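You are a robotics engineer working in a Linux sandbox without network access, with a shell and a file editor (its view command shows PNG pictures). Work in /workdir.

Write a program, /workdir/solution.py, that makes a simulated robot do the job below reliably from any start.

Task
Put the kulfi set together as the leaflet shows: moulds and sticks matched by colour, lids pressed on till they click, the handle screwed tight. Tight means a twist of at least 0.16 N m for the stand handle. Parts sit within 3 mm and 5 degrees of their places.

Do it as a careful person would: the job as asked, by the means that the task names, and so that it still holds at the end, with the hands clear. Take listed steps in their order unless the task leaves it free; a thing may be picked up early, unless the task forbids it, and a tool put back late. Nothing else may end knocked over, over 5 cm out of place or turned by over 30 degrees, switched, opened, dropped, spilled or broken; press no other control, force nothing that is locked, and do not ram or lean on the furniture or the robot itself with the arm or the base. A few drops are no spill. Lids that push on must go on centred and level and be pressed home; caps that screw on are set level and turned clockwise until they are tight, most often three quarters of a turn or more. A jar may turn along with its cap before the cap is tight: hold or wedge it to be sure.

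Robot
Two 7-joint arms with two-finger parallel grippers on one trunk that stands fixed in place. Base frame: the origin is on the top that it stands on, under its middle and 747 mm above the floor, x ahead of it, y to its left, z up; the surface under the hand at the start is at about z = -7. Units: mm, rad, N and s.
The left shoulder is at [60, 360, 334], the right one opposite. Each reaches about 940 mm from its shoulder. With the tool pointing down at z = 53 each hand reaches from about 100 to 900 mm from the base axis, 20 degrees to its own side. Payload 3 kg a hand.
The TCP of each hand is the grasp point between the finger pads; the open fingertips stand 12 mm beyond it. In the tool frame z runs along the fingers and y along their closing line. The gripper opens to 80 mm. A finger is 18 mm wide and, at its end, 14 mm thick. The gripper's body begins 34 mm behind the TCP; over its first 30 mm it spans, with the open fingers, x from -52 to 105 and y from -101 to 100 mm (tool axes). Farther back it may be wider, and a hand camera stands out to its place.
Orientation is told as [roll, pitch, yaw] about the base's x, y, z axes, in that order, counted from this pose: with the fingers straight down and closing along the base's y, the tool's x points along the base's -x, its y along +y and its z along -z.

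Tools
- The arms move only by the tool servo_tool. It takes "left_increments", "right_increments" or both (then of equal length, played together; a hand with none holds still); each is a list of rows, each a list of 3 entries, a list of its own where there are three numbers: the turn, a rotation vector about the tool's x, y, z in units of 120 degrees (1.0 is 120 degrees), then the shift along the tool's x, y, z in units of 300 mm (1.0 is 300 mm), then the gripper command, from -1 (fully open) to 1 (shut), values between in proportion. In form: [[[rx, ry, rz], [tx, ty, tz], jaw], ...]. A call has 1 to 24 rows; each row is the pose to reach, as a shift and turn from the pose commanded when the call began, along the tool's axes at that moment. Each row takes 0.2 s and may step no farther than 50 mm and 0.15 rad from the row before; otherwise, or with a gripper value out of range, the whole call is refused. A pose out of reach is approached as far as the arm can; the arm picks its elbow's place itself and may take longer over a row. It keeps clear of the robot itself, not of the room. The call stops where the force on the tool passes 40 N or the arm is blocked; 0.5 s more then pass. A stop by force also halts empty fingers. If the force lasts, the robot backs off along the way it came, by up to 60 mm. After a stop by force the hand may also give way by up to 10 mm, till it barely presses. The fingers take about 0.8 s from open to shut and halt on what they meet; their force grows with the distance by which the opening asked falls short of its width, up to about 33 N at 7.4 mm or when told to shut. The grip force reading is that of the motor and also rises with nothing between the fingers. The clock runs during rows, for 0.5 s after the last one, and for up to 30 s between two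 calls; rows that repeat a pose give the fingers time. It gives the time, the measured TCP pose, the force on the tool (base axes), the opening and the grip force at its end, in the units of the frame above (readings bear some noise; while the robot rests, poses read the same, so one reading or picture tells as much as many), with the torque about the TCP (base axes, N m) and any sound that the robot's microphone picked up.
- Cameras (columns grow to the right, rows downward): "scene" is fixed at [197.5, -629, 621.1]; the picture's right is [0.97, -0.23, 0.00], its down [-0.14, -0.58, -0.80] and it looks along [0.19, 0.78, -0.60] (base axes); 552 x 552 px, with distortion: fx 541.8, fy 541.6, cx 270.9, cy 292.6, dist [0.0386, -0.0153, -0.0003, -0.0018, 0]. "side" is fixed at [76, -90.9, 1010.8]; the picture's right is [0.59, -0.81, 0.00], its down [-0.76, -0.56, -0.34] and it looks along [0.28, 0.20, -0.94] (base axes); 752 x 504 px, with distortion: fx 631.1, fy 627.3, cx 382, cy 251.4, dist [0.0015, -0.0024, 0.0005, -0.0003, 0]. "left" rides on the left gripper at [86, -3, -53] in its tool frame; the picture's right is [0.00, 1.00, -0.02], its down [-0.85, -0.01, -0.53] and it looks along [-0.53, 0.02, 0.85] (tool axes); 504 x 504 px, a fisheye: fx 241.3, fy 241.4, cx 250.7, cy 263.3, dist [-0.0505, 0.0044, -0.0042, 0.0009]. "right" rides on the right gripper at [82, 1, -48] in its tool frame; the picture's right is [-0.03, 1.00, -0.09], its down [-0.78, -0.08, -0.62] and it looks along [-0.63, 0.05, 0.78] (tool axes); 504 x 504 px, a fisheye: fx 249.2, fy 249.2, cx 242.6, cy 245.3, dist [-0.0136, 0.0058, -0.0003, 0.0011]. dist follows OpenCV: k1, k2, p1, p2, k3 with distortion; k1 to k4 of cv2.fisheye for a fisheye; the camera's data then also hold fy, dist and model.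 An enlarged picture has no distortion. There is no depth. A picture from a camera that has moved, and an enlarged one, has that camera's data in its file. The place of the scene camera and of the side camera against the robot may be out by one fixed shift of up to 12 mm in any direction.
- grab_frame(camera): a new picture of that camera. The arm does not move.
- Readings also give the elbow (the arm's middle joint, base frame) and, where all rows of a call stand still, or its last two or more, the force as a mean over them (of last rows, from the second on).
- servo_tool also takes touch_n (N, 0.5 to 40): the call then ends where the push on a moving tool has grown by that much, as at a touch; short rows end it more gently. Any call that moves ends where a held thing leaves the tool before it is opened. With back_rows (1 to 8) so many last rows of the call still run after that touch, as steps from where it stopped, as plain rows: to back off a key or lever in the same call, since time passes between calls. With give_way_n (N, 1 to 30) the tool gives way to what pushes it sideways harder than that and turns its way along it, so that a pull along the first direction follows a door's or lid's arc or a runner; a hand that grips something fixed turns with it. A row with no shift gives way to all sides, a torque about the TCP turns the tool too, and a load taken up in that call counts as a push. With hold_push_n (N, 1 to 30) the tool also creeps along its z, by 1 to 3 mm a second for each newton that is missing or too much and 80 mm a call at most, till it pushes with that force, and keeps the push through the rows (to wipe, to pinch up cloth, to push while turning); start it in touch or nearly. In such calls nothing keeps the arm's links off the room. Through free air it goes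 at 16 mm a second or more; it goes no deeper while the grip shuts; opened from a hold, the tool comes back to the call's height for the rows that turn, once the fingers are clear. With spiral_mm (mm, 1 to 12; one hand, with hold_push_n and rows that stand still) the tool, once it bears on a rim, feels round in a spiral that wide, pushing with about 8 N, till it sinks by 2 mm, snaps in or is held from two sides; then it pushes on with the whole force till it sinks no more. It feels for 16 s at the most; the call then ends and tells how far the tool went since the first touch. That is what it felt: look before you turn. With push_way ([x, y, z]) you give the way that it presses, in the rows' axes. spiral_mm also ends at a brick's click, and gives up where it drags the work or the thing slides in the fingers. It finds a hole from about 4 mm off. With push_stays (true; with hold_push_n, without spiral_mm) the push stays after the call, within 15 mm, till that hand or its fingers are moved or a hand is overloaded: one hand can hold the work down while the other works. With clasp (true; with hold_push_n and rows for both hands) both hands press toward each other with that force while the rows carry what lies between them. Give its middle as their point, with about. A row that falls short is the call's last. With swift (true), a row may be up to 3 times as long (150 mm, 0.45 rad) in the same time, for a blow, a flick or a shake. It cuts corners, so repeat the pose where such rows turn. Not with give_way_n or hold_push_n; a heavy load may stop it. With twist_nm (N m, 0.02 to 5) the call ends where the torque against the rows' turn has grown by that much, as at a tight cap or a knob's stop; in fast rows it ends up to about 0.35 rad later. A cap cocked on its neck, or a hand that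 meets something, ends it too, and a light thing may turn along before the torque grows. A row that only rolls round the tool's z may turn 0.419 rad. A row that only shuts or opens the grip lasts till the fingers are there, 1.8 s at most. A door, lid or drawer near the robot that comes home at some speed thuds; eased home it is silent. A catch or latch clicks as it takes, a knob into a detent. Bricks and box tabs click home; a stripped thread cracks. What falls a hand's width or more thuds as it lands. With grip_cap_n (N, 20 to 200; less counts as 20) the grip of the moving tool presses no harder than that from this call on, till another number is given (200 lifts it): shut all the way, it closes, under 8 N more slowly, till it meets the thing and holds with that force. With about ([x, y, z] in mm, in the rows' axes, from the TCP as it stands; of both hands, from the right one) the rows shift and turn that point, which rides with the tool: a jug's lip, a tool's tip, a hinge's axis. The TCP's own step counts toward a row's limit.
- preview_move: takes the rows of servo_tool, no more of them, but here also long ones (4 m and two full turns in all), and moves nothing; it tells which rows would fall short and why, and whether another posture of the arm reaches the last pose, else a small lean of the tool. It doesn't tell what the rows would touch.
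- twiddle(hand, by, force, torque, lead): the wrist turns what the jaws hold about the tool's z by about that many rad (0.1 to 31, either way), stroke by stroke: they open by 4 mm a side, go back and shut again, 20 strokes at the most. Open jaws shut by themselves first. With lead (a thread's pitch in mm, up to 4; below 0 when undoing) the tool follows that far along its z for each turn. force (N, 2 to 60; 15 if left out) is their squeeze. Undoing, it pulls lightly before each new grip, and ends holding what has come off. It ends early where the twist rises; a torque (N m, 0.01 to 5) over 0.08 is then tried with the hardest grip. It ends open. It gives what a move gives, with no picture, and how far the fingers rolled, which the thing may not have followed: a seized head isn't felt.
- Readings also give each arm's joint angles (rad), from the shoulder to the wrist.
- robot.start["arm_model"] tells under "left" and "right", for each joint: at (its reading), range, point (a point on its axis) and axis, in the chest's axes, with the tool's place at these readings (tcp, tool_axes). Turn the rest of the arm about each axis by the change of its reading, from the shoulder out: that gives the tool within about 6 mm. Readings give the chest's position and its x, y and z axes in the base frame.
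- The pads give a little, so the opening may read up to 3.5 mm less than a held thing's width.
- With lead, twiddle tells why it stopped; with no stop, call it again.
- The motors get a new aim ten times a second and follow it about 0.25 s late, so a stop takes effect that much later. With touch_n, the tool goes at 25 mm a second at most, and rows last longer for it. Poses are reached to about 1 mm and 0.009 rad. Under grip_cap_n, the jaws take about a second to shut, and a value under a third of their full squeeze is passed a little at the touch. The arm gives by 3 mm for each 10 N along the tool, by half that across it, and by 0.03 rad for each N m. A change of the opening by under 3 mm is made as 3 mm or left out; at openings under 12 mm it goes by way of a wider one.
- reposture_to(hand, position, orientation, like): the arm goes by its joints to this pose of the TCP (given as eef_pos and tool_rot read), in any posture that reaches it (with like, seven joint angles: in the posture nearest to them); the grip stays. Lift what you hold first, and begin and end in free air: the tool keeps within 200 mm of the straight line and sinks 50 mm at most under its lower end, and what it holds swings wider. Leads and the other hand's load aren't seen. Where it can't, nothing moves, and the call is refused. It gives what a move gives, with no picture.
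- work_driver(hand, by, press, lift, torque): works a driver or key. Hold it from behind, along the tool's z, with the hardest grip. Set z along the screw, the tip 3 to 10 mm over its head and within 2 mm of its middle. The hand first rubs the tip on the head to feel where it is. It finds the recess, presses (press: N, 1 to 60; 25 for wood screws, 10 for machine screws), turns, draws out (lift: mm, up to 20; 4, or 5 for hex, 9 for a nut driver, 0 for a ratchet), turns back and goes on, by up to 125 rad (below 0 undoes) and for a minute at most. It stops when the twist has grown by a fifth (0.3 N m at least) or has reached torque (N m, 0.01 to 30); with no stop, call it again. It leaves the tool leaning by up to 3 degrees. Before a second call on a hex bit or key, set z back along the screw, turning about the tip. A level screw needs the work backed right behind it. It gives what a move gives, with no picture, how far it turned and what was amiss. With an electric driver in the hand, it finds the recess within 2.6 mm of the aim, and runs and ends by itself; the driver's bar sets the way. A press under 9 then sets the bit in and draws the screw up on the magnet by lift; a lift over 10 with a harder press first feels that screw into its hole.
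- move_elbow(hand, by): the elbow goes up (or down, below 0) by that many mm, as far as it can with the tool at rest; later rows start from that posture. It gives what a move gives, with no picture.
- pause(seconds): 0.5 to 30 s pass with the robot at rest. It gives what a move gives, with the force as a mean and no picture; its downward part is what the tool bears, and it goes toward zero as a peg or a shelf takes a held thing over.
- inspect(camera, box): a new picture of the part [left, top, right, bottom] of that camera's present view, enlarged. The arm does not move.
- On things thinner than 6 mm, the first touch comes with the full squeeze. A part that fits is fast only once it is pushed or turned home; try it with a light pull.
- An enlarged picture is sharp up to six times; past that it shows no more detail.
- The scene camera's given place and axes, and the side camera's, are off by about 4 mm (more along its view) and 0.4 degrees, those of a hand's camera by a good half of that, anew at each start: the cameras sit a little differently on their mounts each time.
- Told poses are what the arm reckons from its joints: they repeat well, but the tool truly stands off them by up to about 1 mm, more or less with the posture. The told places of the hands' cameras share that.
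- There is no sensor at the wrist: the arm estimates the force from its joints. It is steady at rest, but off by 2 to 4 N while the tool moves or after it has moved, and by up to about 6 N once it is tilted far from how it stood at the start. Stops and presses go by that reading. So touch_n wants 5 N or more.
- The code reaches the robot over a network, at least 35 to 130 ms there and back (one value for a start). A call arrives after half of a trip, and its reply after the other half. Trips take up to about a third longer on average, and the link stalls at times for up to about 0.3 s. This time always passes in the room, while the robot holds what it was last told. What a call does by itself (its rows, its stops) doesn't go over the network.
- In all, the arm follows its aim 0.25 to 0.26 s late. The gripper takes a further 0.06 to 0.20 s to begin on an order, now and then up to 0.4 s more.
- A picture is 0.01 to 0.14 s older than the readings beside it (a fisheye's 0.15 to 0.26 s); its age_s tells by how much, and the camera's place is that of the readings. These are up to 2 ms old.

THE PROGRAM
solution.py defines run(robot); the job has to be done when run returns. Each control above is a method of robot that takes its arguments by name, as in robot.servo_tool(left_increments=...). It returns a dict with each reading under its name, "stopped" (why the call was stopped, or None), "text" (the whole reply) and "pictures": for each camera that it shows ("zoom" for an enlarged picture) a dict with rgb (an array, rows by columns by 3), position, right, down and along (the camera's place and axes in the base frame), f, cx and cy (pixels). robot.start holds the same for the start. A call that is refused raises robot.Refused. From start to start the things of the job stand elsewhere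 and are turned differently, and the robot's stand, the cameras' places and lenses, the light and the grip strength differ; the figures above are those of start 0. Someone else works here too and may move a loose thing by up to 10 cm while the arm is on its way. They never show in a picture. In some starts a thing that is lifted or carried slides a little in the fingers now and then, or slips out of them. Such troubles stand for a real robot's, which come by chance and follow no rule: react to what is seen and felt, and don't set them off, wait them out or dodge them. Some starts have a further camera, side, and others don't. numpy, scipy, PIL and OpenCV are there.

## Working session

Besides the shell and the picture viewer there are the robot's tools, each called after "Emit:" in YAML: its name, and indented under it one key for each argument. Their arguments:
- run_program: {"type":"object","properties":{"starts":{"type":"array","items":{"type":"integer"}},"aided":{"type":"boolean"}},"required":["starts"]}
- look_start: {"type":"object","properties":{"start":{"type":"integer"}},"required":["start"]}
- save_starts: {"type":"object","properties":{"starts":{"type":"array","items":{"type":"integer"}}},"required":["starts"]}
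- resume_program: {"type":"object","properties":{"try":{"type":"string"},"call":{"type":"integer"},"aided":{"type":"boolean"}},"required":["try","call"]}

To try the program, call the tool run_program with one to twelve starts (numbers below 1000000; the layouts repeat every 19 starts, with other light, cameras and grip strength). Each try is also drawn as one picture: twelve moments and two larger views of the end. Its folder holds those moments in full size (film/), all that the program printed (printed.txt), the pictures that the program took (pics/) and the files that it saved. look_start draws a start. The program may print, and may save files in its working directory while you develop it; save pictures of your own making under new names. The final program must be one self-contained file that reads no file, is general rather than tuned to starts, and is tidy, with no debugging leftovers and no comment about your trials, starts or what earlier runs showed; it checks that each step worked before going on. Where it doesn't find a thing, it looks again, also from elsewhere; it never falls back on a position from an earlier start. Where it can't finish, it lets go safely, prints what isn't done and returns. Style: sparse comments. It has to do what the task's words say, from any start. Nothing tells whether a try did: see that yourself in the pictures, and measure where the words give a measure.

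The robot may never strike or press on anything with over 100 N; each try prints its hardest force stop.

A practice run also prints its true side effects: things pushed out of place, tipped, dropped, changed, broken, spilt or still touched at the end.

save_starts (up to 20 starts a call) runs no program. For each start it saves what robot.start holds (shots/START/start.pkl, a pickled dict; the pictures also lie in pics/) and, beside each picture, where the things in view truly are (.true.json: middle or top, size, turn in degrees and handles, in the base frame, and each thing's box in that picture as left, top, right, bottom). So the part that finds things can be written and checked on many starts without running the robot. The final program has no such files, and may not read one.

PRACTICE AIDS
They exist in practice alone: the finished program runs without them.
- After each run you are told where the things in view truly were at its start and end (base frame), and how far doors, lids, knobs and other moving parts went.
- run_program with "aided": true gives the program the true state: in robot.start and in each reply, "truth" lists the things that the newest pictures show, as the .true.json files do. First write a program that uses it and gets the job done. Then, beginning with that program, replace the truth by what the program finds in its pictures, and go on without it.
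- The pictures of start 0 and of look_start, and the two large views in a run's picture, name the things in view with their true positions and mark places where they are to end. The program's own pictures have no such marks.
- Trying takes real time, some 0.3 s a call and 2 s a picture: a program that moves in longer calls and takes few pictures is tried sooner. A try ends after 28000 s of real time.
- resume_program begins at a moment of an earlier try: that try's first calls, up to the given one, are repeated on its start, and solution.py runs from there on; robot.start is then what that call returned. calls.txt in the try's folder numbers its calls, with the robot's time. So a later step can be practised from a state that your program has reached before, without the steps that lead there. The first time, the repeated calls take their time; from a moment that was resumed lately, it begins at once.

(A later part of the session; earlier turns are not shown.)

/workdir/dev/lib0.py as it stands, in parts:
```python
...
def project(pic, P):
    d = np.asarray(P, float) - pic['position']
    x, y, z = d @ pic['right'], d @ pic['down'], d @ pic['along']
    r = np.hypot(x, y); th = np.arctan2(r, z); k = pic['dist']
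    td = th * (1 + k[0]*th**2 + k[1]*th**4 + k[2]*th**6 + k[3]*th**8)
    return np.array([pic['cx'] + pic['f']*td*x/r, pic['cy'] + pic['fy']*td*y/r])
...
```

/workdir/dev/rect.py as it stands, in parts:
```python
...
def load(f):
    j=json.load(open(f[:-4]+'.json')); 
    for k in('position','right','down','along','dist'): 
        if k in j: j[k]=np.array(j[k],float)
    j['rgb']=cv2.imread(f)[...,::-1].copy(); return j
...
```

View /workdir/my/a.png

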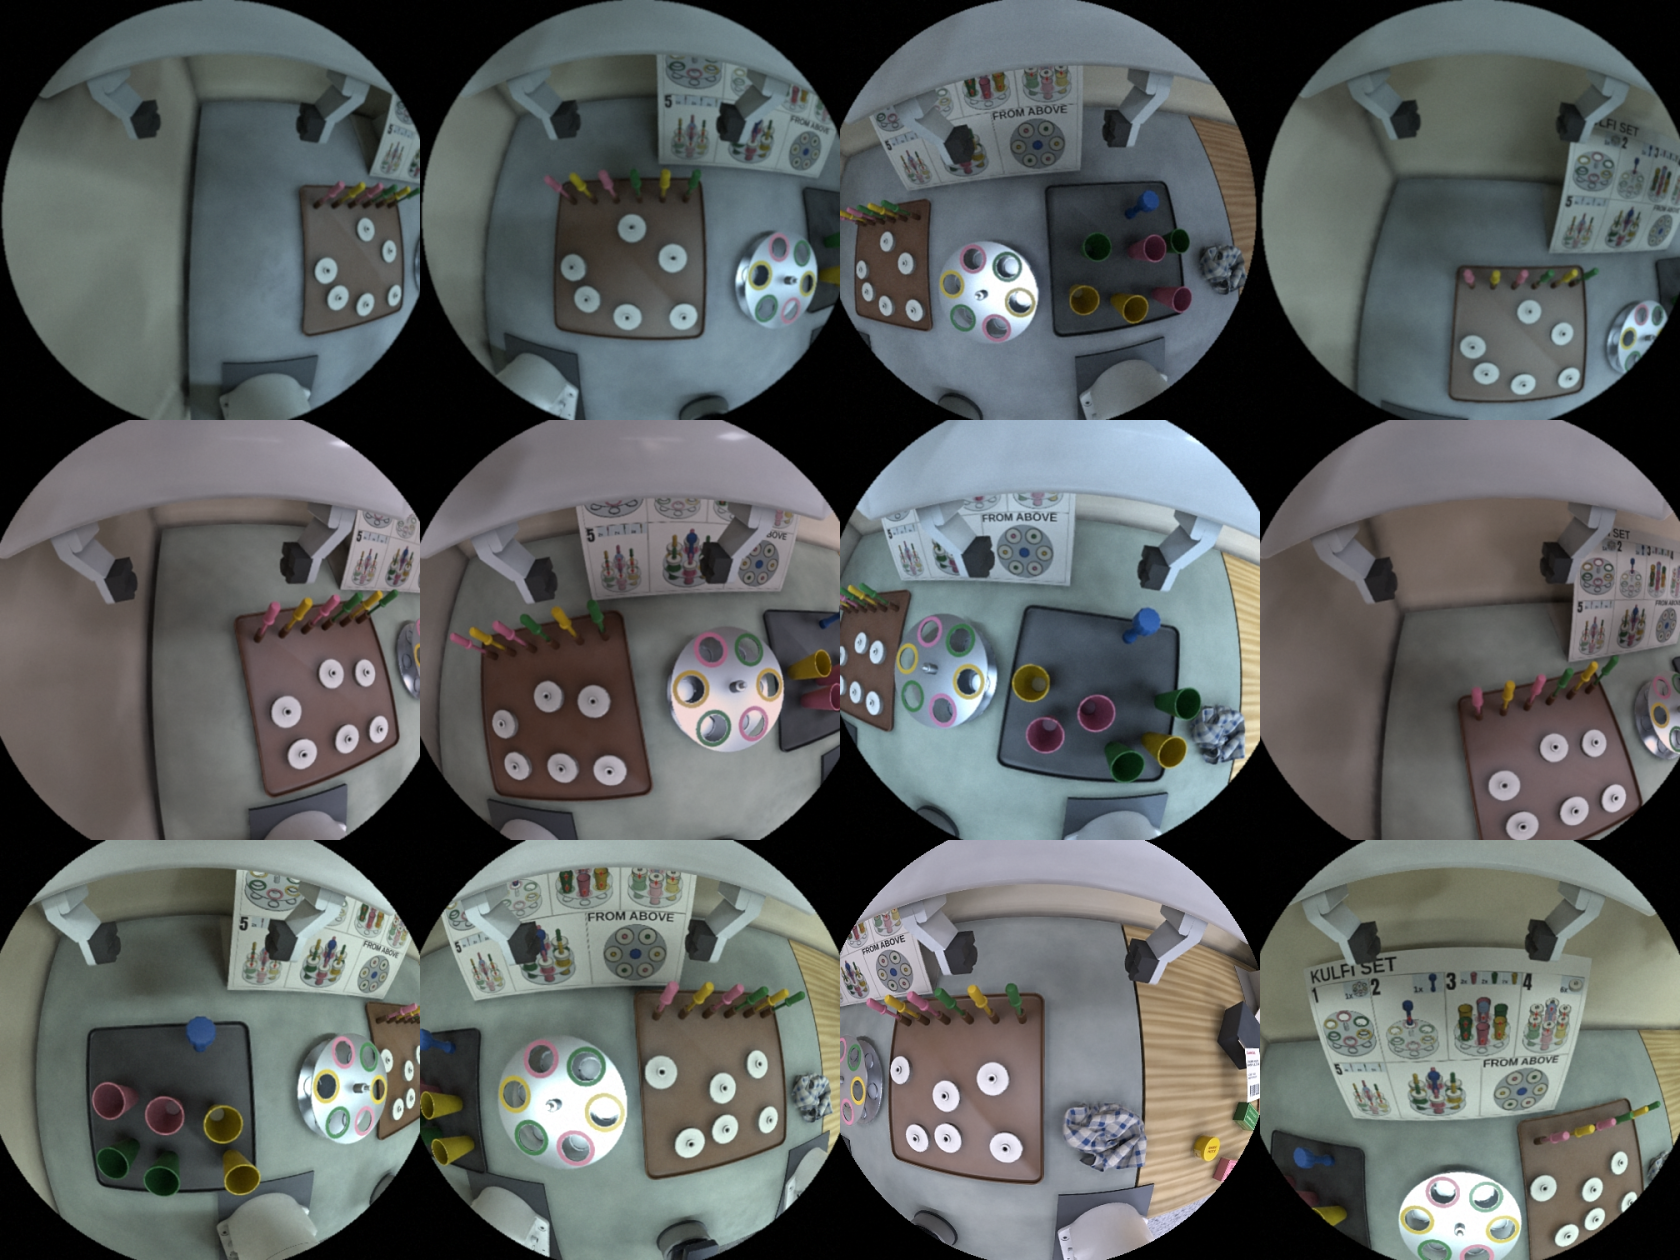

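```bash
cd /workdir
cat > dev/t3.py <<'EOF'
import sys; sys.path.insert(0,'dev')
from lib0 import *
np.set_printoptions(suppress=True,precision=2,linewidth=200)
S={}
for s in (0,2,5,6,10,12,13,17):
    st,out=pickle.load(open(f'runs/008_start{s}/survey.pkl','rb'))
    o=''
    for side,p,R,r,pic in out:
        im=pic['rgb'].astype('f4'); w=np.median(im[470:495,200:300].reshape(-1,3),0); o+=f' {w.astype(int)}'
        hsv=cv2.cvtColor(cv2.GaussianBlur(im*(w.mean()/w)/255,(0,0),0.7),cv2.COLOR_RGB2HSV)
        def add(k,P):
            for Q in P:
                u,v=project(pic,Q)
                if np.hypot(u-250,v-255)<235 and v<290: S.setdefault(k,[]).append(hsv[int(v),int(u)]/[1,1,w.mean()/255])
        for t in st['truth']:
            c=np.array(t['centre']); n=t['name']; g=np.random.uniform(-1,1,(40,3))
            if 'kulfi mould' in n: add(n,c+[0,0,15]+g*[9,9,20])
            if 'stick' in n: add(n,c+[0,0,40]+g*[1,1,8])
            if 'handle' in n: add(n,c+[0,0,35]+g*[7,7,7])
            if 'lid' in n:
                a=g[:,0]*np.pi; d=np.c_[np.cos(a),np.sin(a),0*a]; add(n,c+[0,0,4]+d*15); add('tray',c+d*33)
            if n=='kulfi stand':
                k=t['size'][0]/178; a=g[:,0]*np.pi; d=np.c_[np.cos(a),np.sin(a),0*a]
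                for j in range(6):
                    b=np.radians(t['yaw']+120+60*j); add('ring%d'%(j%3),np.r_[c[:2],t['foot_top_z'][0]]+k*(np.array([61.5*np.cos(b),61.5*np.sin(b),50.5])+22*d))
                add('table',np.r_[c[:2],-5]+[-140,0,0]+g*[20,20,0])
    print(s,o)
for k,v in S.items():
    v=np.array(v); 
    if 'pink' in k or k in('ring0','tray'): v[:,0]=(v[:,0]+180)%360-180
    print(k,len(v),*[np.percentile(v[:,i],[2,10,50,90,98]) for i in range(3)])
EOF
python3 dev/t3.py
```

```text
0  [113 117 120] [115 120 124] [104 108 111] [161 161 161] [135 135 134] [135 136 134]
2  [ 98 106 110] [113 122 128] [105 114 120] [177 182 192] [141 145 152] [152 156 164]
5  [107 110 111] [106 109 110] [114 118 119] [131 135 150] [120 125 138] [114 117 130]
6  [134 129 135] [137 133 141] [131 126 134] [165 189 213] [159 180 200] [136 154 172]
10  [143 154 148] [145 158 154] [158 172 168] [193 194 213] [169 169 184] [158 157 171]
12  [115 124 135] [131 141 154] [130 140 153] [162 165 188] [133 135 151] [150 154 172]
13  [111 116 123] [105 110 117] [126 132 140] [135 145 161] [146 157 173] [122 131 143]
17  [ 98 114 117] [100 117 121] [ 95 111 114] [137 152 163] [116 130 140] [ 98 107 113]
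ring0 2825 [-65.63 -28.15 -19.86 -13.18   8.98] [0.05 0.13 0.29 0.37 0.41] [0.58 0.78 1.18 1.46 1.66]
ring1 2824 [35.71 40.78 44.56 48.49 90.33] [0.04 0.19 0.46 0.64 0.72] [0.52 0.81 1.22 1.54 1.71]
ring2 2810 [ 76.99 111.77 128.44 151.53 184.53] [0.06 0.1  0.26 0.39 0.44] [0.5  0.6  0.77 1.13 1.58]
table 1325 [ 57.22  72.99 137.15 223.17 242.55] [0.02 0.03 0.05 0.07 0.09] [0.7  0.78 0.96 1.2  1.38]
yellow kulfi mould 2059 [35.88 39.02 43.63 46.83 49.6 ] [0.42 0.7  0.93 0.99 1.  ] [0.23 0.29 0.43 0.77 0.92]
green kulfi mould 1698 [109.83 118.08 125.57 138.1  337.76] [0.25 0.39 0.66 0.87 0.95] [0.04 0.08 0.2  0.39 0.48]
pink kulfi mould 1832 [-25.26 -20.45 -15.71  -9.04  -6.55] [0.32 0.41 0.51 0.7  0.79] [0.2  0.28 0.43 0.71 0.86]
tray 2838 [10.61 14.99 20.21 25.68 33.33] [0.07 0.14 0.25 0.39 0.44] [0.39 0.45 0.66 0.84 1.03]
yellow kulfi stick 1282 [41.05 42.21 45.53 48.04 49.52] [0.68 0.77 0.81 0.87 0.91] [0.65 0.7  0.88 1.06 1.19]
pink kulfi stick 1325 [-19.63 -17.47 -12.06  -6.27   0.17] [0.4  0.41 0.43 0.48 0.5 ] [0.65 0.71 0.89 1.05 1.16]
mould lid 2781 [ 17.55  32.68  48.88 101.57 318.18] [0.01 0.01 0.03 0.06 0.08] [0.95 1.07 1.35 1.58 1.7 ]
green kulfi stick 1220 [105.33 110.35 118.07 124.26 127.08] [0.4  0.44 0.48 0.55 0.58] [0.33 0.36 0.46 0.58 0.66]
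stand handle 862 [214.37 215.58 218.2  221.85 223.45] [0.55 0.59 0.65 0.71 0.75] [0.49 0.58 0.73 0.84 0.88]
```

```bash
cd /workdir
cat > dev/a_geom.py <<'EOF'
"""Assembles the kulfi set in the leaflet's order: handle, moulds, lids, sticks.

The hand cameras find the parts by colour and refine them by fitting their outlines.
Lengths are in mm. Part sizes are those of a stand 178 mm wide; the set's scale is measured.
"""
import copy
from collections import namedtuple

import cv2
import numpy as np
from scipy.optimize import least_squares
from scipy.spatial.transform import Rotation

X, Y, UP = np.eye(3)
TOOL_DOWN = np.diag([-1.0, 1.0, -1.0])
RING_COLOURS = ("pink", "yellow", "green")

# Outer profiles as (radius, height), and further circles that show on a part.
PROFILES = {
    "handle": [(10.4, 0), (10.4, 14.5), (6.65, 21.5), (6.65, 60.5), (16.4, 68.5), (16.4, 87.5), (13.5, 91.5)],
    "mould": [(12.4, 0), (21.4, 82.3)],
    "lid": [(23.2, 0), (23.2, 11.3), (22.2, 12.3), (7.0, 12.35), (7.0, 16.7), (6.3, 17.4)],
    "stick": [(1.5, 0), (2.85, 2.5), (2.85, 75.0), (7.7, 75.05), (7.7, 78.5), (6.0, 80.5), (6.5, 109), (4.7, 114)],
    "socket": [(7.0, 0), (7.0, 33)],
    "post": [(7.8, 0), (7.8, 71.5), (3.8, 71.55), (3.8, 84)],
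    "plate": [(89, 0), (89, 50.5)],
}
CIRCLES = {"mould": [(20.2, 82.3)], "lid": [(4.8, 17.4), (3.4, 15.9)]}
BORES = {"lid": 4.8}
RING_PITCH, RING_OUTER, RING_INNER, PLATE_HEIGHT = 61.5, 25.3, 18.5, 50.5
# Height of a part's foot above the table when it is home, and when it starts to go in.
SEAT_HEIGHT = {"handle": 71.5, "mould": 7.0, "lid": 80.6, "stick": 23.0}
ENTRY_HEIGHT = {"handle": 84.0, "mould": 50.5, "lid": 89.3, "stick": 98.0}
TRAY_FLOOR = 3.5


class Trouble(Exception):
    """A step did not work; the scene has to be looked at again."""


def unit(v):
    return v / np.maximum(np.linalg.norm(v, axis=-1, keepdims=True), 1e-9)


def turn(vector):
    return Rotation.from_rotvec(vector).as_matrix()


def rotvec(matrix):
    return Rotation.from_matrix(matrix).as_rotvec()


def swing(a, b):
    """Rotation vector of the shortest turn from direction a to direction b."""
    normal = np.cross(a, b)
    sine = np.linalg.norm(normal)
    return (normal / sine if sine > 1e-6 else Y) * np.arctan2(sine, a @ b)


def heading(angle):
    return np.stack([np.cos(angle), np.sin(angle), np.zeros_like(angle)], axis=-1)


def tool_axes(yaw, pitch=0.0):
    return turn(UP * yaw) @ turn(Y * pitch) @ TOOL_DOWN


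def circle(centre, axis, radius, count):
    """Points on a circle and the tangents there."""
    out = heading(np.linspace(0, 2 * np.pi, count, endpoint=False)) @ turn(swing(UP, axis)).T
    return centre + radius * out, np.cross(axis, out)


class Body:
    """A solid of revolution that stands on `foot` along `axis`."""

    def __init__(self, kind, colour, scale, foot, axis=UP):
        self.kind, self.colour, self.scale = kind, colour, scale
        self.foot, self.axis = np.array(foot, float), np.array(axis, float)
        self.radii, self.levels = scale * np.array(PROFILES[kind], float).T
        self.radius, self.height = self.radii.max(), self.levels[-1]

    def __str__(self):
        return f"{self.colour} {self.kind}"

    @property
    def centre(self):
        return self.foot + self.axis * self.height / 2

    @property
    def upright(self):
        return self.axis[2] > 0.99

    def at(self, foot, axis=UP):
        return Body(self.kind, self.colour, self.scale, foot, axis)

    def moved(self, shift, spin, pivot):
        rotation = turn(spin)
        return self.at(pivot + shift + rotation @ (self.foot - pivot), rotation @ self.axis)

    def contains(self, points, grow):
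        offset = points - self.foot
        level = offset @ self.axis
        radius = np.sqrt(np.maximum((offset ** 2).sum(-1) - level ** 2, 0))
        return ((level > -grow) & (level < self.height + grow)
                & (radius < np.interp(level, self.levels, self.radii) + grow)
                & (radius >= self.scale * BORES.get(self.kind, 0)))

    def hull(self):
        return np.vstack([circle(self.foot + self.axis * z, self.axis, r, 12)[0]
                          for r, z in zip(self.radii, self.levels)])

    def solids(self):
        return [self]

    def outline(self, eye):
        """Points, tangents and colour names along the edges that may show from `eye`."""
        rings = list(zip(self.radii, self.levels)) + list(self.scale * np.array(CIRCLES.get(self.kind, [])))
        curves = [circle(self.foot + self.axis * z, self.axis, r, int(np.clip(3 * r, 12, 56))) for r, z in rings]
        eye_level = (eye - self.foot) @ self.axis
        across = eye - self.foot - eye_level * self.axis
        front = unit(across)
        side = np.cross(self.axis, front)
        for r0, z0, r1, z1 in zip(self.radii, self.levels, self.radii[1:], self.levels[1:]):
            cosine = (r0 + (r1 - r0) / (z1 - z0) * (eye_level - z0)) / max(np.linalg.norm(across), 1e-6)
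            if z1 - z0 < 3 or abs(cosine) > 0.98:
                continue
            share = np.linspace(0, 1, int((z1 - z0) / 2.5) + 3)[1:-1, None]
            for sign in (-1, 1):
                out = cosine * front + sign * np.sqrt(1 - cosine ** 2) * side
                line = (r1 - r0) * out + (z1 - z0) * self.axis
                points = self.foot + r0 * out + z0 * self.axis + share * line
                curves.append((points, np.tile(unit(line), (len(points), 1))))
        points, tangents = map(np.vstack, zip(*curves))
        return points, tangents, np.full(len(points), self.colour)

    def balls(self):
        """Balls (x, y, z, radius) that cover the surface; overhangs of a standing part are filled in."""
        fine = np.linspace(0, self.height, 200)
        radii = np.interp(fine, self.levels, self.radii)
        size = 4.0
        rows = []
        for z in np.linspace(size, self.height - size, int(self.height / 7) + 1):
            radius = radii[(fine > z - size / 2) & (self.upright | (fine < z + size))].max()
            reach = max(radius - size, 0)
            rows.append(circle(self.foot + self.axis * z, self.axis, reach, min(int(1.4 * reach) + 2, 48))[0])
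        points = np.vstack(rows)
        return np.c_[points, np.full(len(points), size)]


class Stand:
    """The stand with the parts that are home in it, kept as (kind, ring)."""

    def __init__(self, foot, yaw, scale, colours):
        self.foot, self.axes = np.array(foot, float), turn(UP * yaw)
        self.scale, self.colours = scale, colours
        self.fitted = set()

    @property
    def centre(self):
        return self.point(None, PLATE_HEIGHT)

    @property
    def yaw(self):
        return np.arctan2(self.axes[1, 0], self.axes[0, 0])

    def point(self, ring, height):
        offset = 0 if ring is None else RING_PITCH * heading(ring * np.pi / 3)
        return self.foot + self.scale * self.axes @ (offset + height * UP)

    def ring_centres(self):
        return np.array([self.point(ring, PLATE_HEIGHT) for ring in range(6)])

    def seat(self, kind, ring):
        """The part as it is to sit."""
        colour = {"handle": "blue", "lid": "white"}.get(kind) or self.colours[ring]
        return Body(kind, colour, self.scale, self.point(ring, SEAT_HEIGHT[kind]))

    def vacant(self, kind):
        return [ring for ring in ([None] if kind == "handle" else range(6)) if (kind, ring) not in self.fitted]

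    def moved(self, shift, spin, pivot):
        new = copy.copy(self)
        new.foot, new.axes = pivot + shift + turn(spin) @ (self.foot - pivot), turn(spin) @ self.axes
        return new

    def hull(self):
        return circle(self.centre, UP, self.scale * (RING_PITCH + RING_OUTER), 24)[0]

    def solids(self):
        frame = [Body(kind, "steel", self.scale, self.foot, self.axes[:, 2]) for kind in ("plate", "post")]
        return frame + [self.seat(kind, ring) for kind, ring in self.fitted]

    def outline(self, eye):
        count = 32
        curves = [circle(centre, self.axes[:, 2], self.scale * radius, count)
                  for centre in self.ring_centres() for radius in (RING_OUTER, RING_INNER)]
        points, tangents = map(np.vstack, zip(*curves))
        return points, tangents, np.repeat(self.colours, 2 * count)


def hand_boxes(opening):
    """Lower and upper corners of boxes round the pads, fingers and gripper body, in the tool frame."""
    half = opening / 2
    finger = [((-9, half, -7), (9, half + 15, 12)),
              ((-10, half + 9, -20), (10, half + 21, -7)),
              ((-11, half + 10, -34), (11, half + 26, -20))]
    boxes = []
    for (x0, y0, z0), (x1, y1, z1) in finger:
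        boxes += [((x0, y0, z0), (x1, y1, z1)), ((x0, -y1, z0), (x1, -y0, z1))]
    boxes += [((-21, -102, -56), (21, 102, -34)), ((-27, -104, -80), (27, 104, -56)),
              ((-32, -104, -126), (32, 104, -80)), ((-52, -16, -82), (-27, 16, -43))]
    return np.array(boxes, float)


EOF
cat > dev/b_vision.py <<'EOF'
# Hue, its tolerance and the least saturation, after white balance.
HUES = {"pink": (340, 22, 0.17), "yellow": (46, 12, 0.3), "green": (128, 36, 0.17), "blue": (218, 16, 0.4)}


def sample(image, pixels):
    flat = pixels.reshape(-1, 2).astype(np.float32)
    grid = np.pad(flat, ((0, -len(flat) % 512), (0, 0))).reshape(-1, 512, 2)
    if not grid.size:
        return np.zeros(pixels.shape[:-1] + image.shape[2:], np.float32)
    values = cv2.remap(image, grid, None, cv2.INTER_LINEAR, borderMode=cv2.BORDER_REPLICATE)
    return values.reshape((-1,) + image.shape[2:])[:len(flat)].reshape(pixels.shape[:-1] + image.shape[2:])


class Camera:
    """A lens, pinhole or fisheye, at a place. The columns of `axes` are right, down and along."""

    def __init__(self, picture, position, axes):
        self.position, self.axes = position, axes
        self.focal = np.array([picture["f"], picture.get("fy", picture["f"])], float)
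        self.middle = np.array([picture["cx"], picture["cy"]], float)
        self.fisheye = picture["dist"] if picture.get("model") == "fisheye" else None
        self.size = np.array(picture["rgb"].shape[1::-1])

    def bend(self, angle):
        if self.fisheye is None:
            return np.tan(np.minimum(angle, 1.5))
        return angle * np.polyval(np.r_[self.fisheye[::-1], 1], angle ** 2)

    def project(self, points):
        local = (points - self.position) @ self.axes
        radius = np.maximum(np.hypot(local[..., 0], local[..., 1]), 1e-9)
        gain = self.bend(np.arctan2(radius, local[..., 2])) / radius
        return self.middle + self.focal * local[..., :2] * gain[..., None]

    def rays(self, pixels):
        flat = (pixels - self.middle) / self.focal
        angles = np.linspace(0, 1.5, 600)
        angle = np.interp(np.linalg.norm(flat, axis=-1), self.bend(angles), angles)[..., None]
        return np.concatenate([unit(flat) * np.sin(angle), np.cos(angle)], axis=-1) @ self.axes.T


class View(Camera):
    """A hand camera's picture. `grey` is the colour that white has in it."""

    def __init__(self, picture, position, axes, tool, opening, grey):
        super().__init__(picture, position, axes)
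        self.tool, self.opening = tool, opening
        raw = picture["rgb"].astype(np.float32)
        self.rgb = cv2.GaussianBlur(raw * (grey.mean() / grey).astype(np.float32), (0, 0), 0.8)
        self.hsv = cv2.cvtColor(self.rgb, cv2.COLOR_RGB2HSV)
        self.free = self.free_pixels(raw)

    def free_pixels(self, raw):
        """1 where the picture shows anything, 0 along its dark border."""
        _, patches = cv2.connectedComponents((cv2.blur(raw.max(2), (5, 5)) < 6).astype(np.uint8))
        corners = patches[[0, 0, -1, -1], [0, -1, 0, -1]]
        lit = (~np.isin(patches, corners[corners > 0])).astype(np.uint8)
        return cv2.erode(lit, np.ones((9, 9)), borderValue=0).astype(np.float32)

    def behind_hand(self, points):
        place, axes = self.tool
        eye = (self.position - place) @ axes
        way = (points - self.position) @ axes + 1e-9
        hidden = np.zeros(points.shape[:-1], bool)
        for low, high in hand_boxes(self.opening):
            a, b = (low - 1.2 - eye) / way, (high + 1.2 - eye) / way
            enter, leave = np.minimum(a, b).max(-1), np.maximum(a, b).min(-1)
            hidden |= (enter < leave) & (enter < 1) & (leave > 0)
        return hidden

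    def mask_hand(self):
        """Takes the hand out of `free`, for pictures of things that all lie beyond it."""
        pixels = np.stack(np.meshgrid(*[np.arange(1.5, n, 4) for n in self.size]), axis=-1)
        hand = self.behind_hand(self.position + 300 * self.rays(pixels)).astype(np.uint8)
        hand = cv2.resize(cv2.dilate(hand, np.ones((3, 3))), self.free.shape[::-1])
        self.free = self.free * (1 - hand)

    def mask(self, colour, least=0.0, slack=1.0):
        hue, saturation, value = cv2.split(self.hsv)
        if colour == "white":
            return ((saturation < 0.16 * slack) & (value > 40)).astype(np.float32)
        middle, width, floor = HUES[colour]
        near = np.abs((hue - middle + 180) % 360 - 180) < width * slack
        return (near & (saturation > max(floor, least) / slack) & (saturation * value > 5)).astype(np.float32)

    def shows(self, points, own, blockers):
        shown = (sample(self.free, self.project(points)) > 0.99) & ~self.behind_hand(points)
        steps = np.r_[0.4, 0.8, 1.3, np.arange(2, 12), np.arange(12, 200, 2.5)]
        steps = np.minimum(steps, np.linalg.norm(self.position - points, axis=1)[:, None])
        way = unit(self.position - points)
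        for body, grow in [(b, -0.12) for b in own] + [(b, 0.0) for b in blockers]:
            miss = np.linalg.norm(np.cross(body.centre - points, way), axis=1)
            rows = np.flatnonzero(shown & (miss < np.hypot(body.radius, body.height / 2)))
            path = points[rows, None] + steps[rows, :, None] * way[rows, None]
            shown[rows] = ~body.contains(path, grow).any(1)
        return shown

    def edges(self, thing, blockers, reach):
        """The strongest edges across the outline: its points and normals, their offsets in mm and weights."""
        points, tangents, colours = thing.outline(self.position)
        keep = self.shows(points, thing.solids(), blockers)
        points, tangents, colours = points[keep], tangents[keep], colours[keep]
        normals = unit(np.cross(tangents, points - self.position))
        pixel = self.pixel_size(thing.centre)
        step = pixel / 2
        offsets = np.arange(-reach - 3 * pixel, reach + 3 * pixel, step)
        lines = points[:, None] + normals[:, None] * offsets[:, None]
        strips = [self.project(lines + tangents[:, None] * pixel * k) for k in (0, -1.5, 1.5)]
        profile = np.mean([sample(self.rgb, strip) for strip in strips], axis=0)
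        slope = np.linalg.norm(profile[:, 2:] - profile[:, :-2], axis=-1)
        before, here, after = slope[:, :-2], slope[:, 1:-1], slope[:, 2:]
        place = offsets[2:-2] + step * np.clip((after - before) / (2 * (2 * here - before - after) + 1e-6), -1, 1)
        tinted = np.zeros(profile.shape[:2], np.float32)
        for colour in set(colours):
            near = cv2.dilate(self.mask(colour, slack=1.3), np.ones((5, 5)))
            tinted[colours == colour] = sample(near * self.free, strips[0][colours == colour])
        weight = np.maximum(here - 0.8, 0)
        weight = weight / (weight + 3) * ((here >= before) & (here > after)) * tinted[:, 2:-2]
        best = np.argsort(-weight, axis=1)[:, :6]
        return points, normals, np.take_along_axis(place, best, 1), np.take_along_axis(weight, best, 1)

    def pixel_size(self, point):
        across = unit(np.cross(point - self.position, self.axes[:, 1]))
        return 1 / np.linalg.norm(self.project(point + across) - self.project(point))


def freedom(shift, spin, axes=np.eye(3)):
    """Typical errors along and about three axes, as rows of (shift, turn)."""
    rows = np.zeros((6, 6))
    rows[:3, :3], rows[3:, 3:] = (axes * shift).T, (axes * spin).T
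    return rows[np.r_[shift, spin] > 0]


def fit_outline(view, thing, moves, blockers=(), pivot=None):
    """Moves `thing` until its outline lies on the picture's edges. Also gives the share that does."""
    pivot = thing.centre if pivot is None else pivot
    fine = max(0.15, 0.7 * view.pixel_size(thing.centre))
    spread = np.linalg.norm(moves[:, :3], axis=1).max() + 50 * np.linalg.norm(moves[:, 3:], axis=1).max()
    random = np.random.default_rng(0)
    state = np.zeros(len(moves))

    def placed():
        twist = state @ moves
        return thing.moved(twist[:3], twist[3:], pivot)

    for reach in (min(2.5 * spread, 14) + 1, 3.0, 1.2):
        points, normals, offsets, weights = view.edges(placed(), blockers, reach)
        if len(points) < 25:
            return thing, 0.0
        slopes = np.c_[normals, np.cross(points - pivot, normals)] @ moves.T
        offsets = offsets + (slopes @ state)[:, None]
        if reach > 3:
            pool = state[None]
            for width, blur in ((1.2, spread / 4), (0.35, spread / 8), (0.12, spread / 16)):
                tries = pool[random.integers(len(pool), size=700)] + width * random.normal(size=(700, len(moves)))
                miss = (offsets - (tries @ slopes.T)[..., None]).astype(np.float32) / max(blur, 2 * fine)
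                score = (weights / (1 + miss ** 2)).max(-1).mean(-1) - 0.002 * (tries ** 2).sum(1)
                pool = tries[np.argsort(-score)[:20]]
            state = pool[0]
        for blur in np.array([3, 3, 2, 2, 1.5, 1.2, 1.2]) * fine:
            miss = offsets - (slopes @ state)[:, None]
            trust = weights * np.exp(-0.5 * (miss / blur) ** 2)
            rows, best = np.arange(len(points)), trust.argmax(1)
            weighted = slopes.T * trust[rows, best] / (3 * fine) ** 2
            state = np.linalg.solve(weighted @ slopes + np.eye(len(moves)), weighted @ offsets[rows, best])
    miss = np.abs(offsets - (slopes @ state)[:, None])
    return placed(), float(((miss < 2 * fine) & (weights > 0.25)).any(1).mean())


def ground_grid(bounds, step, height):
    xs, ys = (np.arange(low, high, step) for low, high in bounds)
    return np.stack(np.meshgrid(xs, ys, [height], indexing="ij"), axis=-1)[:, :, 0]


def search_stand(view, bounds, known=None):
    """The likeliest place of the six coloured rings in one picture."""
    step = 2.5
    table, scale = (known.foot[2], known.scale) if known else (-5.0, 1.04)
    grid = ground_grid(bounds, step, table + scale * PLATE_HEIGHT)
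    pixels = view.project(grid)
    radius = step * np.hypot(*np.mgrid[-14:15, -14:15]) / scale
    ring, outside = (radius > RING_INNER - 1) & (radius < RING_OUTER + 1), (radius > 29) & (radius < 33)
    if not known or not known.fitted:
        outside = outside | (radius < 13)
    kernel = (ring / ring.sum() - 0.7 * outside / outside.sum()).astype(np.float32)
    pad = 32
    votes = {colour: np.pad(cv2.filter2D(sample(view.mask(colour) * view.free, pixels), -1, kernel), pad)
             for colour in RING_COLOURS}
    votes[None] = np.max(list(votes.values()), axis=0)
    colours = known.colours if known else [None] * 6
    yaws = known.yaw + np.radians(np.arange(-88, 89, 4)) if known else np.radians(np.arange(0, 60, 3))
    rows, columns = grid.shape[:2]
    best = (-np.inf,)
    for size in (scale,) if known else scale * np.arange(0.88, 1.13, 0.04):
        for yaw in yaws:
            cells = pad + np.rint(size * RING_PITCH / step * heading(yaw + np.arange(6) * np.pi / 3)).astype(int)
            total = sum(votes[c][i:i + rows, j:j + columns] for c, (i, j, _) in zip(colours, cells))
            if total.max() > best[0]:
                best = total.max(), np.unravel_index(total.argmax(), total.shape), cells, yaw, size
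    _, (row, column), cells, yaw, size = best
    if not known:
        colours = [max(RING_COLOURS, key=lambda c: votes[c][row + i, column + j]) for i, j, _ in cells]
    stand = Stand(grid[row, column] - size * PLATE_HEIGHT * UP, yaw, size, colours)
    if known:
        stand.fitted = known.fitted
    return stand


class PartSearch:
    """Scores places for one sort of part against several pictures."""

    HEAD_FROM = {"stick": 75.01, "handle": 68}
    LEAST_SATURATION = {"yellow": 0.58, "pink": 0.27, "green": 0.28}

    def __init__(self, views, model, blockers):
        self.views, self.model, self.blockers = views, model, blockers
        head = model.levels >= model.scale * self.HEAD_FROM.get(model.kind, 0)
        self.radii, self.levels = model.radii[head], model.levels[head]
        self.middle = (self.levels[0] + self.levels[-1]) / 2
        self.fill, self.contrast = [], []
        for view in views:
            fill = contrast = view.mask(model.colour, self.LEAST_SATURATION.get(model.colour, 0))
            if model.colour == "white":
                contrast = np.log(view.rgb.min(2) + 10) / 0.3
                around = cv2.morphologyEx(contrast, cv2.MORPH_OPEN, np.ones((51, 51)))
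                fill = cv2.morphologyEx(fill * (contrast > around + 0.5), cv2.MORPH_CLOSE, np.ones((5, 5)))
            self.fill.append(fill)
            self.contrast.append(contrast)

    def unblocked(self, view, heads):
        path = heads[:, None] + np.arange(5, 200, 8.0)[:, None] * unit(view.position - heads)[:, None]
        clear = sample(view.free, view.project(heads)) > 0.5
        for body in self.blockers:
            clear &= ~body.contains(path, 0).any(1)
        return clear

    def score(self, heads, axes):
        angles = np.linspace(0, 2 * np.pi, 14, endpoint=False)[:, None]
        first = 0.35 if self.model.kind == "stick" else 0.1
        spine = np.linspace(first, 0.95, 10)[:, None] * self.model.height - self.middle
        scores = []
        for view, fill, contrast in zip(self.views, self.fill, self.contrast):
            way = unit(heads - view.position)
            side = unit(np.cross(way, axes + 1e-4))
            out = np.cos(angles) * side[:, None] + np.sin(angles) * np.cross(way, side)[:, None]
            along = (out * axes[:, None]).sum(-1, keepdims=True)
            flat = out - along * axes[:, None]
            extreme = (along * self.levels + np.linalg.norm(flat, axis=-1, keepdims=True) * self.radii).argmax(-1)
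            rim = (heads[:, None] + (self.levels[extreme] - self.middle)[..., None] * axes[:, None]
                   + self.radii[extreme][..., None] * unit(flat))
            inner = view.project(rim - 1.5 * out + 2.5 * unit(heads[:, None] - rim))
            outer = view.project(rim + 3.5 * out)
            core = view.project(heads[:, None] + spine * axes[:, None])
            if self.model.kind == "lid":
                core = view.project(0.6 * rim + 0.4 * heads[:, None])
            edge = sample(fill, inner) * np.clip(sample(contrast, inner) - sample(contrast, outer), 0, 1)
            free_edge, free_core = sample(view.free, outer), sample(view.free, core)
            value = (0.6 * (edge * free_edge).sum(1) / (free_edge.sum(1) + 1e-3)
                     + 0.4 * (sample(fill, core) * free_core).sum(1) / (free_core.sum(1) + 1e-3))
            scores.append(np.where((free_edge.mean(1) > 0.7) & self.unblocked(view, heads), value, -1))
        scores = -np.sort(-np.array(scores), axis=0)[:3]
        weights = (scores >= 0) * np.array([1, 1, 0.5])[:len(scores), None]
        return (scores * weights).sum(0) / np.maximum(weights.sum(0), 1.7)

    def candidates(self, bounds, foot_height, elevation):
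        """Best places, as (score, body), for the part with its axis at that angle above the level."""
        heads = ground_grid(bounds, 4, foot_height + self.middle * np.sin(elevation)).reshape(-1, 3)
        hits = 0
        for view, fill in zip(self.views, self.fill):
            width = max(int(self.radii.max() / view.pixel_size(view.position - 330 * UP)), 1)
            hits = hits + (sample(cv2.blur(fill, (width, width)) * view.free, view.project(heads)) > 0.6)
        heads = heads[hits >= 2]
        turns = np.radians(np.arange(0, 360, 20.0)) if np.cos(elevation) > 0.01 else np.zeros(1)
        tries = np.c_[np.repeat(heads, len(turns), axis=0), np.tile(turns, len(heads))]

        def axes(rows):
            return np.cos(elevation) * heading(rows[..., 3]) + np.sin(elevation) * UP

        found = []
        scores = self.score(tries[:, :3], axes(tries)) if len(tries) else np.zeros(1)
        nudges = np.stack(np.meshgrid(*[[-2, -1, 0, 1, 2]] * 2, [0], [-0.12, -0.06, 0, 0.06, 0.12]), -1).reshape(-1, 4)
        while scores.max() > 0.35 and len(found) < 12:
            near = tries[scores.argmax()] + nudges
            values = self.score(near[:, :3], axes(near))
            best = near[values >= values.max() - 0.02].mean(0)
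            found.append((values.max(), self.model.at(best[:3] - self.middle * axes(best), axes(best))))
            scores[np.linalg.norm(tries[:, :3] - best[:3], axis=1) < max(self.radii.max(), 14)] = 0
        return found


EOF
cat > dev/t4.py <<'EOF'
exec(open('dev/a_geom.py').read()+open('dev/b_vision.py').read())
import pickle,time
np.set_printoptions(suppress=True,precision=2,linewidth=200)
def mk(side,p,R,r,pic):
    grey=np.median(pic['rgb'][470:495,200:300].reshape(-1,3),0)
    v=View(pic,pic['position'],np.c_[pic['right'],pic['down'],pic['along']],(np.array(r[side+'_eef_pos']),Rotation.from_euler('xyz',r[side+'_tool_rot']).as_matrix()@TOOL_DOWN),80,grey); v.mask_hand(); return v
B=((120,640),(-620,720))
for s in (0,2,5,6,10,12,13,17):
    st,out=pickle.load(open(f'runs/008_start{s}/survey.pkl','rb'))
    V=[mk(*o) for o in out]; T=st['truth']; ts=T[0]; t0=time.time()
    o=''
    for v in V:
        S=search_stand(v,B); S,q=fit_outline(v,S,freedom([3,3,10],[0,0,.04])); o+=f" {q:.2f}:{np.linalg.norm(S.foot[:2]-ts['centre'][:2]):.0f}{''.join(c[0] for c in S.colours) if q>.5 else ''}"
    print(s,o,'%.1fs'%(time.time()-t0)); t0=time.time()
    k=ts['size'][0]/178; z=ts['foot_top_z'][0]+3.5
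    bl=[Body('plate','',k,np.r_[ts['centre'][:2],z-3.5])]
    o='  '
    for kind,cols in (('handle',['blue']),('mould',RING_COLOURS),('stick',RING_COLOURS),('lid',['white'])):
        for c in cols:
            F=PartSearch(V,Body(kind,c,k,[0,0,0]),bl).candidates(B,z,np.pi/2); F.sort(key=lambda f:-f[0])
            tt=np.array([t['centre'][:2] for t in T if t['name'].endswith(kind) and (c in t['name'] or kind in('lid','handle'))])
            n={'handle':1,'lid':6}.get(kind,2)
            o+=f'|{c[0]}{kind[0]} '+' '.join(f"{sc:.2f}"+(f":{d:.0f}" if (d:=np.linalg.norm(tt-b.foot[:2],axis=1).min())<9 else '') for sc,b in F[:n+1])
    print(o,'%.1fs'%(time.time()-t0))
EOF
python3 dev/t4.py
```

```text
0  0.96:1pygpyg 1.00:1pygpyg 1.00:2pygpyg 0.52:717yyyyyy 0.96:5pygpyg 0.98:3pygpyg 0.9s
  |bh 0.93:3 0.60|pm 1.00:2 0.90:3 0.49|ym 1.00:2 0.97:2 0.53|gm 0.96:2 0.95:3 0.51|ps 0.98:2 0.94:3 0.64|ys 0.95:2 0.95:3 0.64|gs 0.98:3 0.92:2 0.68|wl 1.00 1.00 1.00 1.00 1.00:4 1.00:3 0.81 1.7s
2  0.97:11pygpyg 0.98:4pygpyg 1.00:5pygpyg 0.50:807 0.94:7ppgpyg 0.96:11pygpyg 0.9s
  |bh 0.89:1 0.46|pm 0.98:0 0.84:0 0.51|ym 0.99:0 0.91:1 0.52|gm 1.00:1 0.82:1 0.53|ps 0.97:3 0.96:3 0.65|ys 0.96:1 0.95:2 0.65|gs 0.99:2 0.98:2 0.68|wl 1.00:3 1.00:2 1.00 1.00 1.00 1.00 0.75 1.4s
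5  0.98:12pygggg 0.99:7pygpyg 0.98:4pygpyg 0.93:4gggpyg 0.96:3pygpyg 0.99:2pygpyg 0.8s
  |bh 0.92:6 0.64|pm 0.99:5 0.97:4 0.51|ym 0.98:6 0.97:3 0.52|gm 0.89:5 0.89:5 0.49|ps 0.96:3 0.96:3 0.61|ys 0.97:3 0.95:2 0.68|gs 0.94:2 0.93:3 0.72|wl 1.00 1.00 1.00:3 1.00 1.00 1.00:1 0.82 1.5s
6  0.26:233 0.98:10pygpyg 0.99:8pygpyg 0.98:8pygpyg 0.98:6pygpyg 0.98:6pygpyg 0.9s
  |bh 0.94:5 0.46|pm 0.97:5 0.88:6 0.44|ym 0.93:6 0.92:6 0.48|gm 1.00:6 1.00:5 0.47|ps 0.96:6 0.94:5 0.66|ys 0.95:6 0.92:5 0.67|gs 0.99:6 0.90:6 0.72|wl 1.00:6 1.00 1.00:7 1.00 0.99 0.98 0.76 1.6s
10  0.98:13pygpyg 0.97:6pygpyg 0.96:3pygpyg 0.49:714 0.99:14pgypyg 0.99:10pygpyg 0.8s
  |bh 0.95:4 0.41|pm 0.94:5 0.74:4 0.52|ym 0.99:4 0.93:5 0.57|gm 0.98:4 0.95:4 0.50|ps 0.97:2 0.94:3 0.69|ys 0.95:5 0.95:3 0.75|gs 0.96:5 0.95:4 0.64|wl 1.00:6 1.00:6 1.00 1.00 0.99 0.98 0.75 1.6s
12  0.95:5pygpyg 0.98:5pygpyg 0.99:6pygpyg 0.44:674 0.98:6pygpyg 0.98:4pygpyg 0.9s
  |bh 0.93:4 0.64|pm 0.97:3 0.97:4 0.62|ym 0.99:5 0.90:5 0.53|gm 0.97:4 0.95:4 0.54|ps 0.95:6 0.85:7 0.66|ys 0.84:6 0.72:6 0.70|gs 0.75:6 0.67 0.66|wl 1.00 1.00 1.00:7 1.00 1.00 1.00:7 0.81 1.8s
13  0.97:5pygpyg 1.00:2pygpyg 0.99:2pygpyg 0.93:7pyppyg 0.97:7pygpyg 0.96:6pygpyg 0.8s
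  |bh 0.98:1 0.55|pm 0.97:3 0.94:1 0.51|ym 0.93:2 0.81:2 0.53|gm 0.98:3 0.87:3 0.48|ps 0.95:1 0.92:4 0.70|ys 0.93:6 0.92:3 0.69|gs 0.90:5 0.83:4 0.66|wl 1.00 1.00 1.00:8 1.00:4 0.99 0.99 0.77 1.8s
17  0.21:272 0.90:1pygppy 0.90:6pygpyg 0.99:10pygpyg 0.96:5pygpyg 0.99:3pygpyg 0.9s
  |bh 0.93:5 0.50|pm 0.99:6 0.93:3 0.57|ym 0.94:4 0.89:4 0.49|gm 0.97:3 0.48:6 0.45|ps 0.95:3 0.94:3 0.74|ys 0.97:1 0.94:2 0.64|gs 0.92:1 0.92:2 0.66|wl 1.00 1.00 1.00 1.00 1.00:2 1.00:3 0.77 1.6s
```

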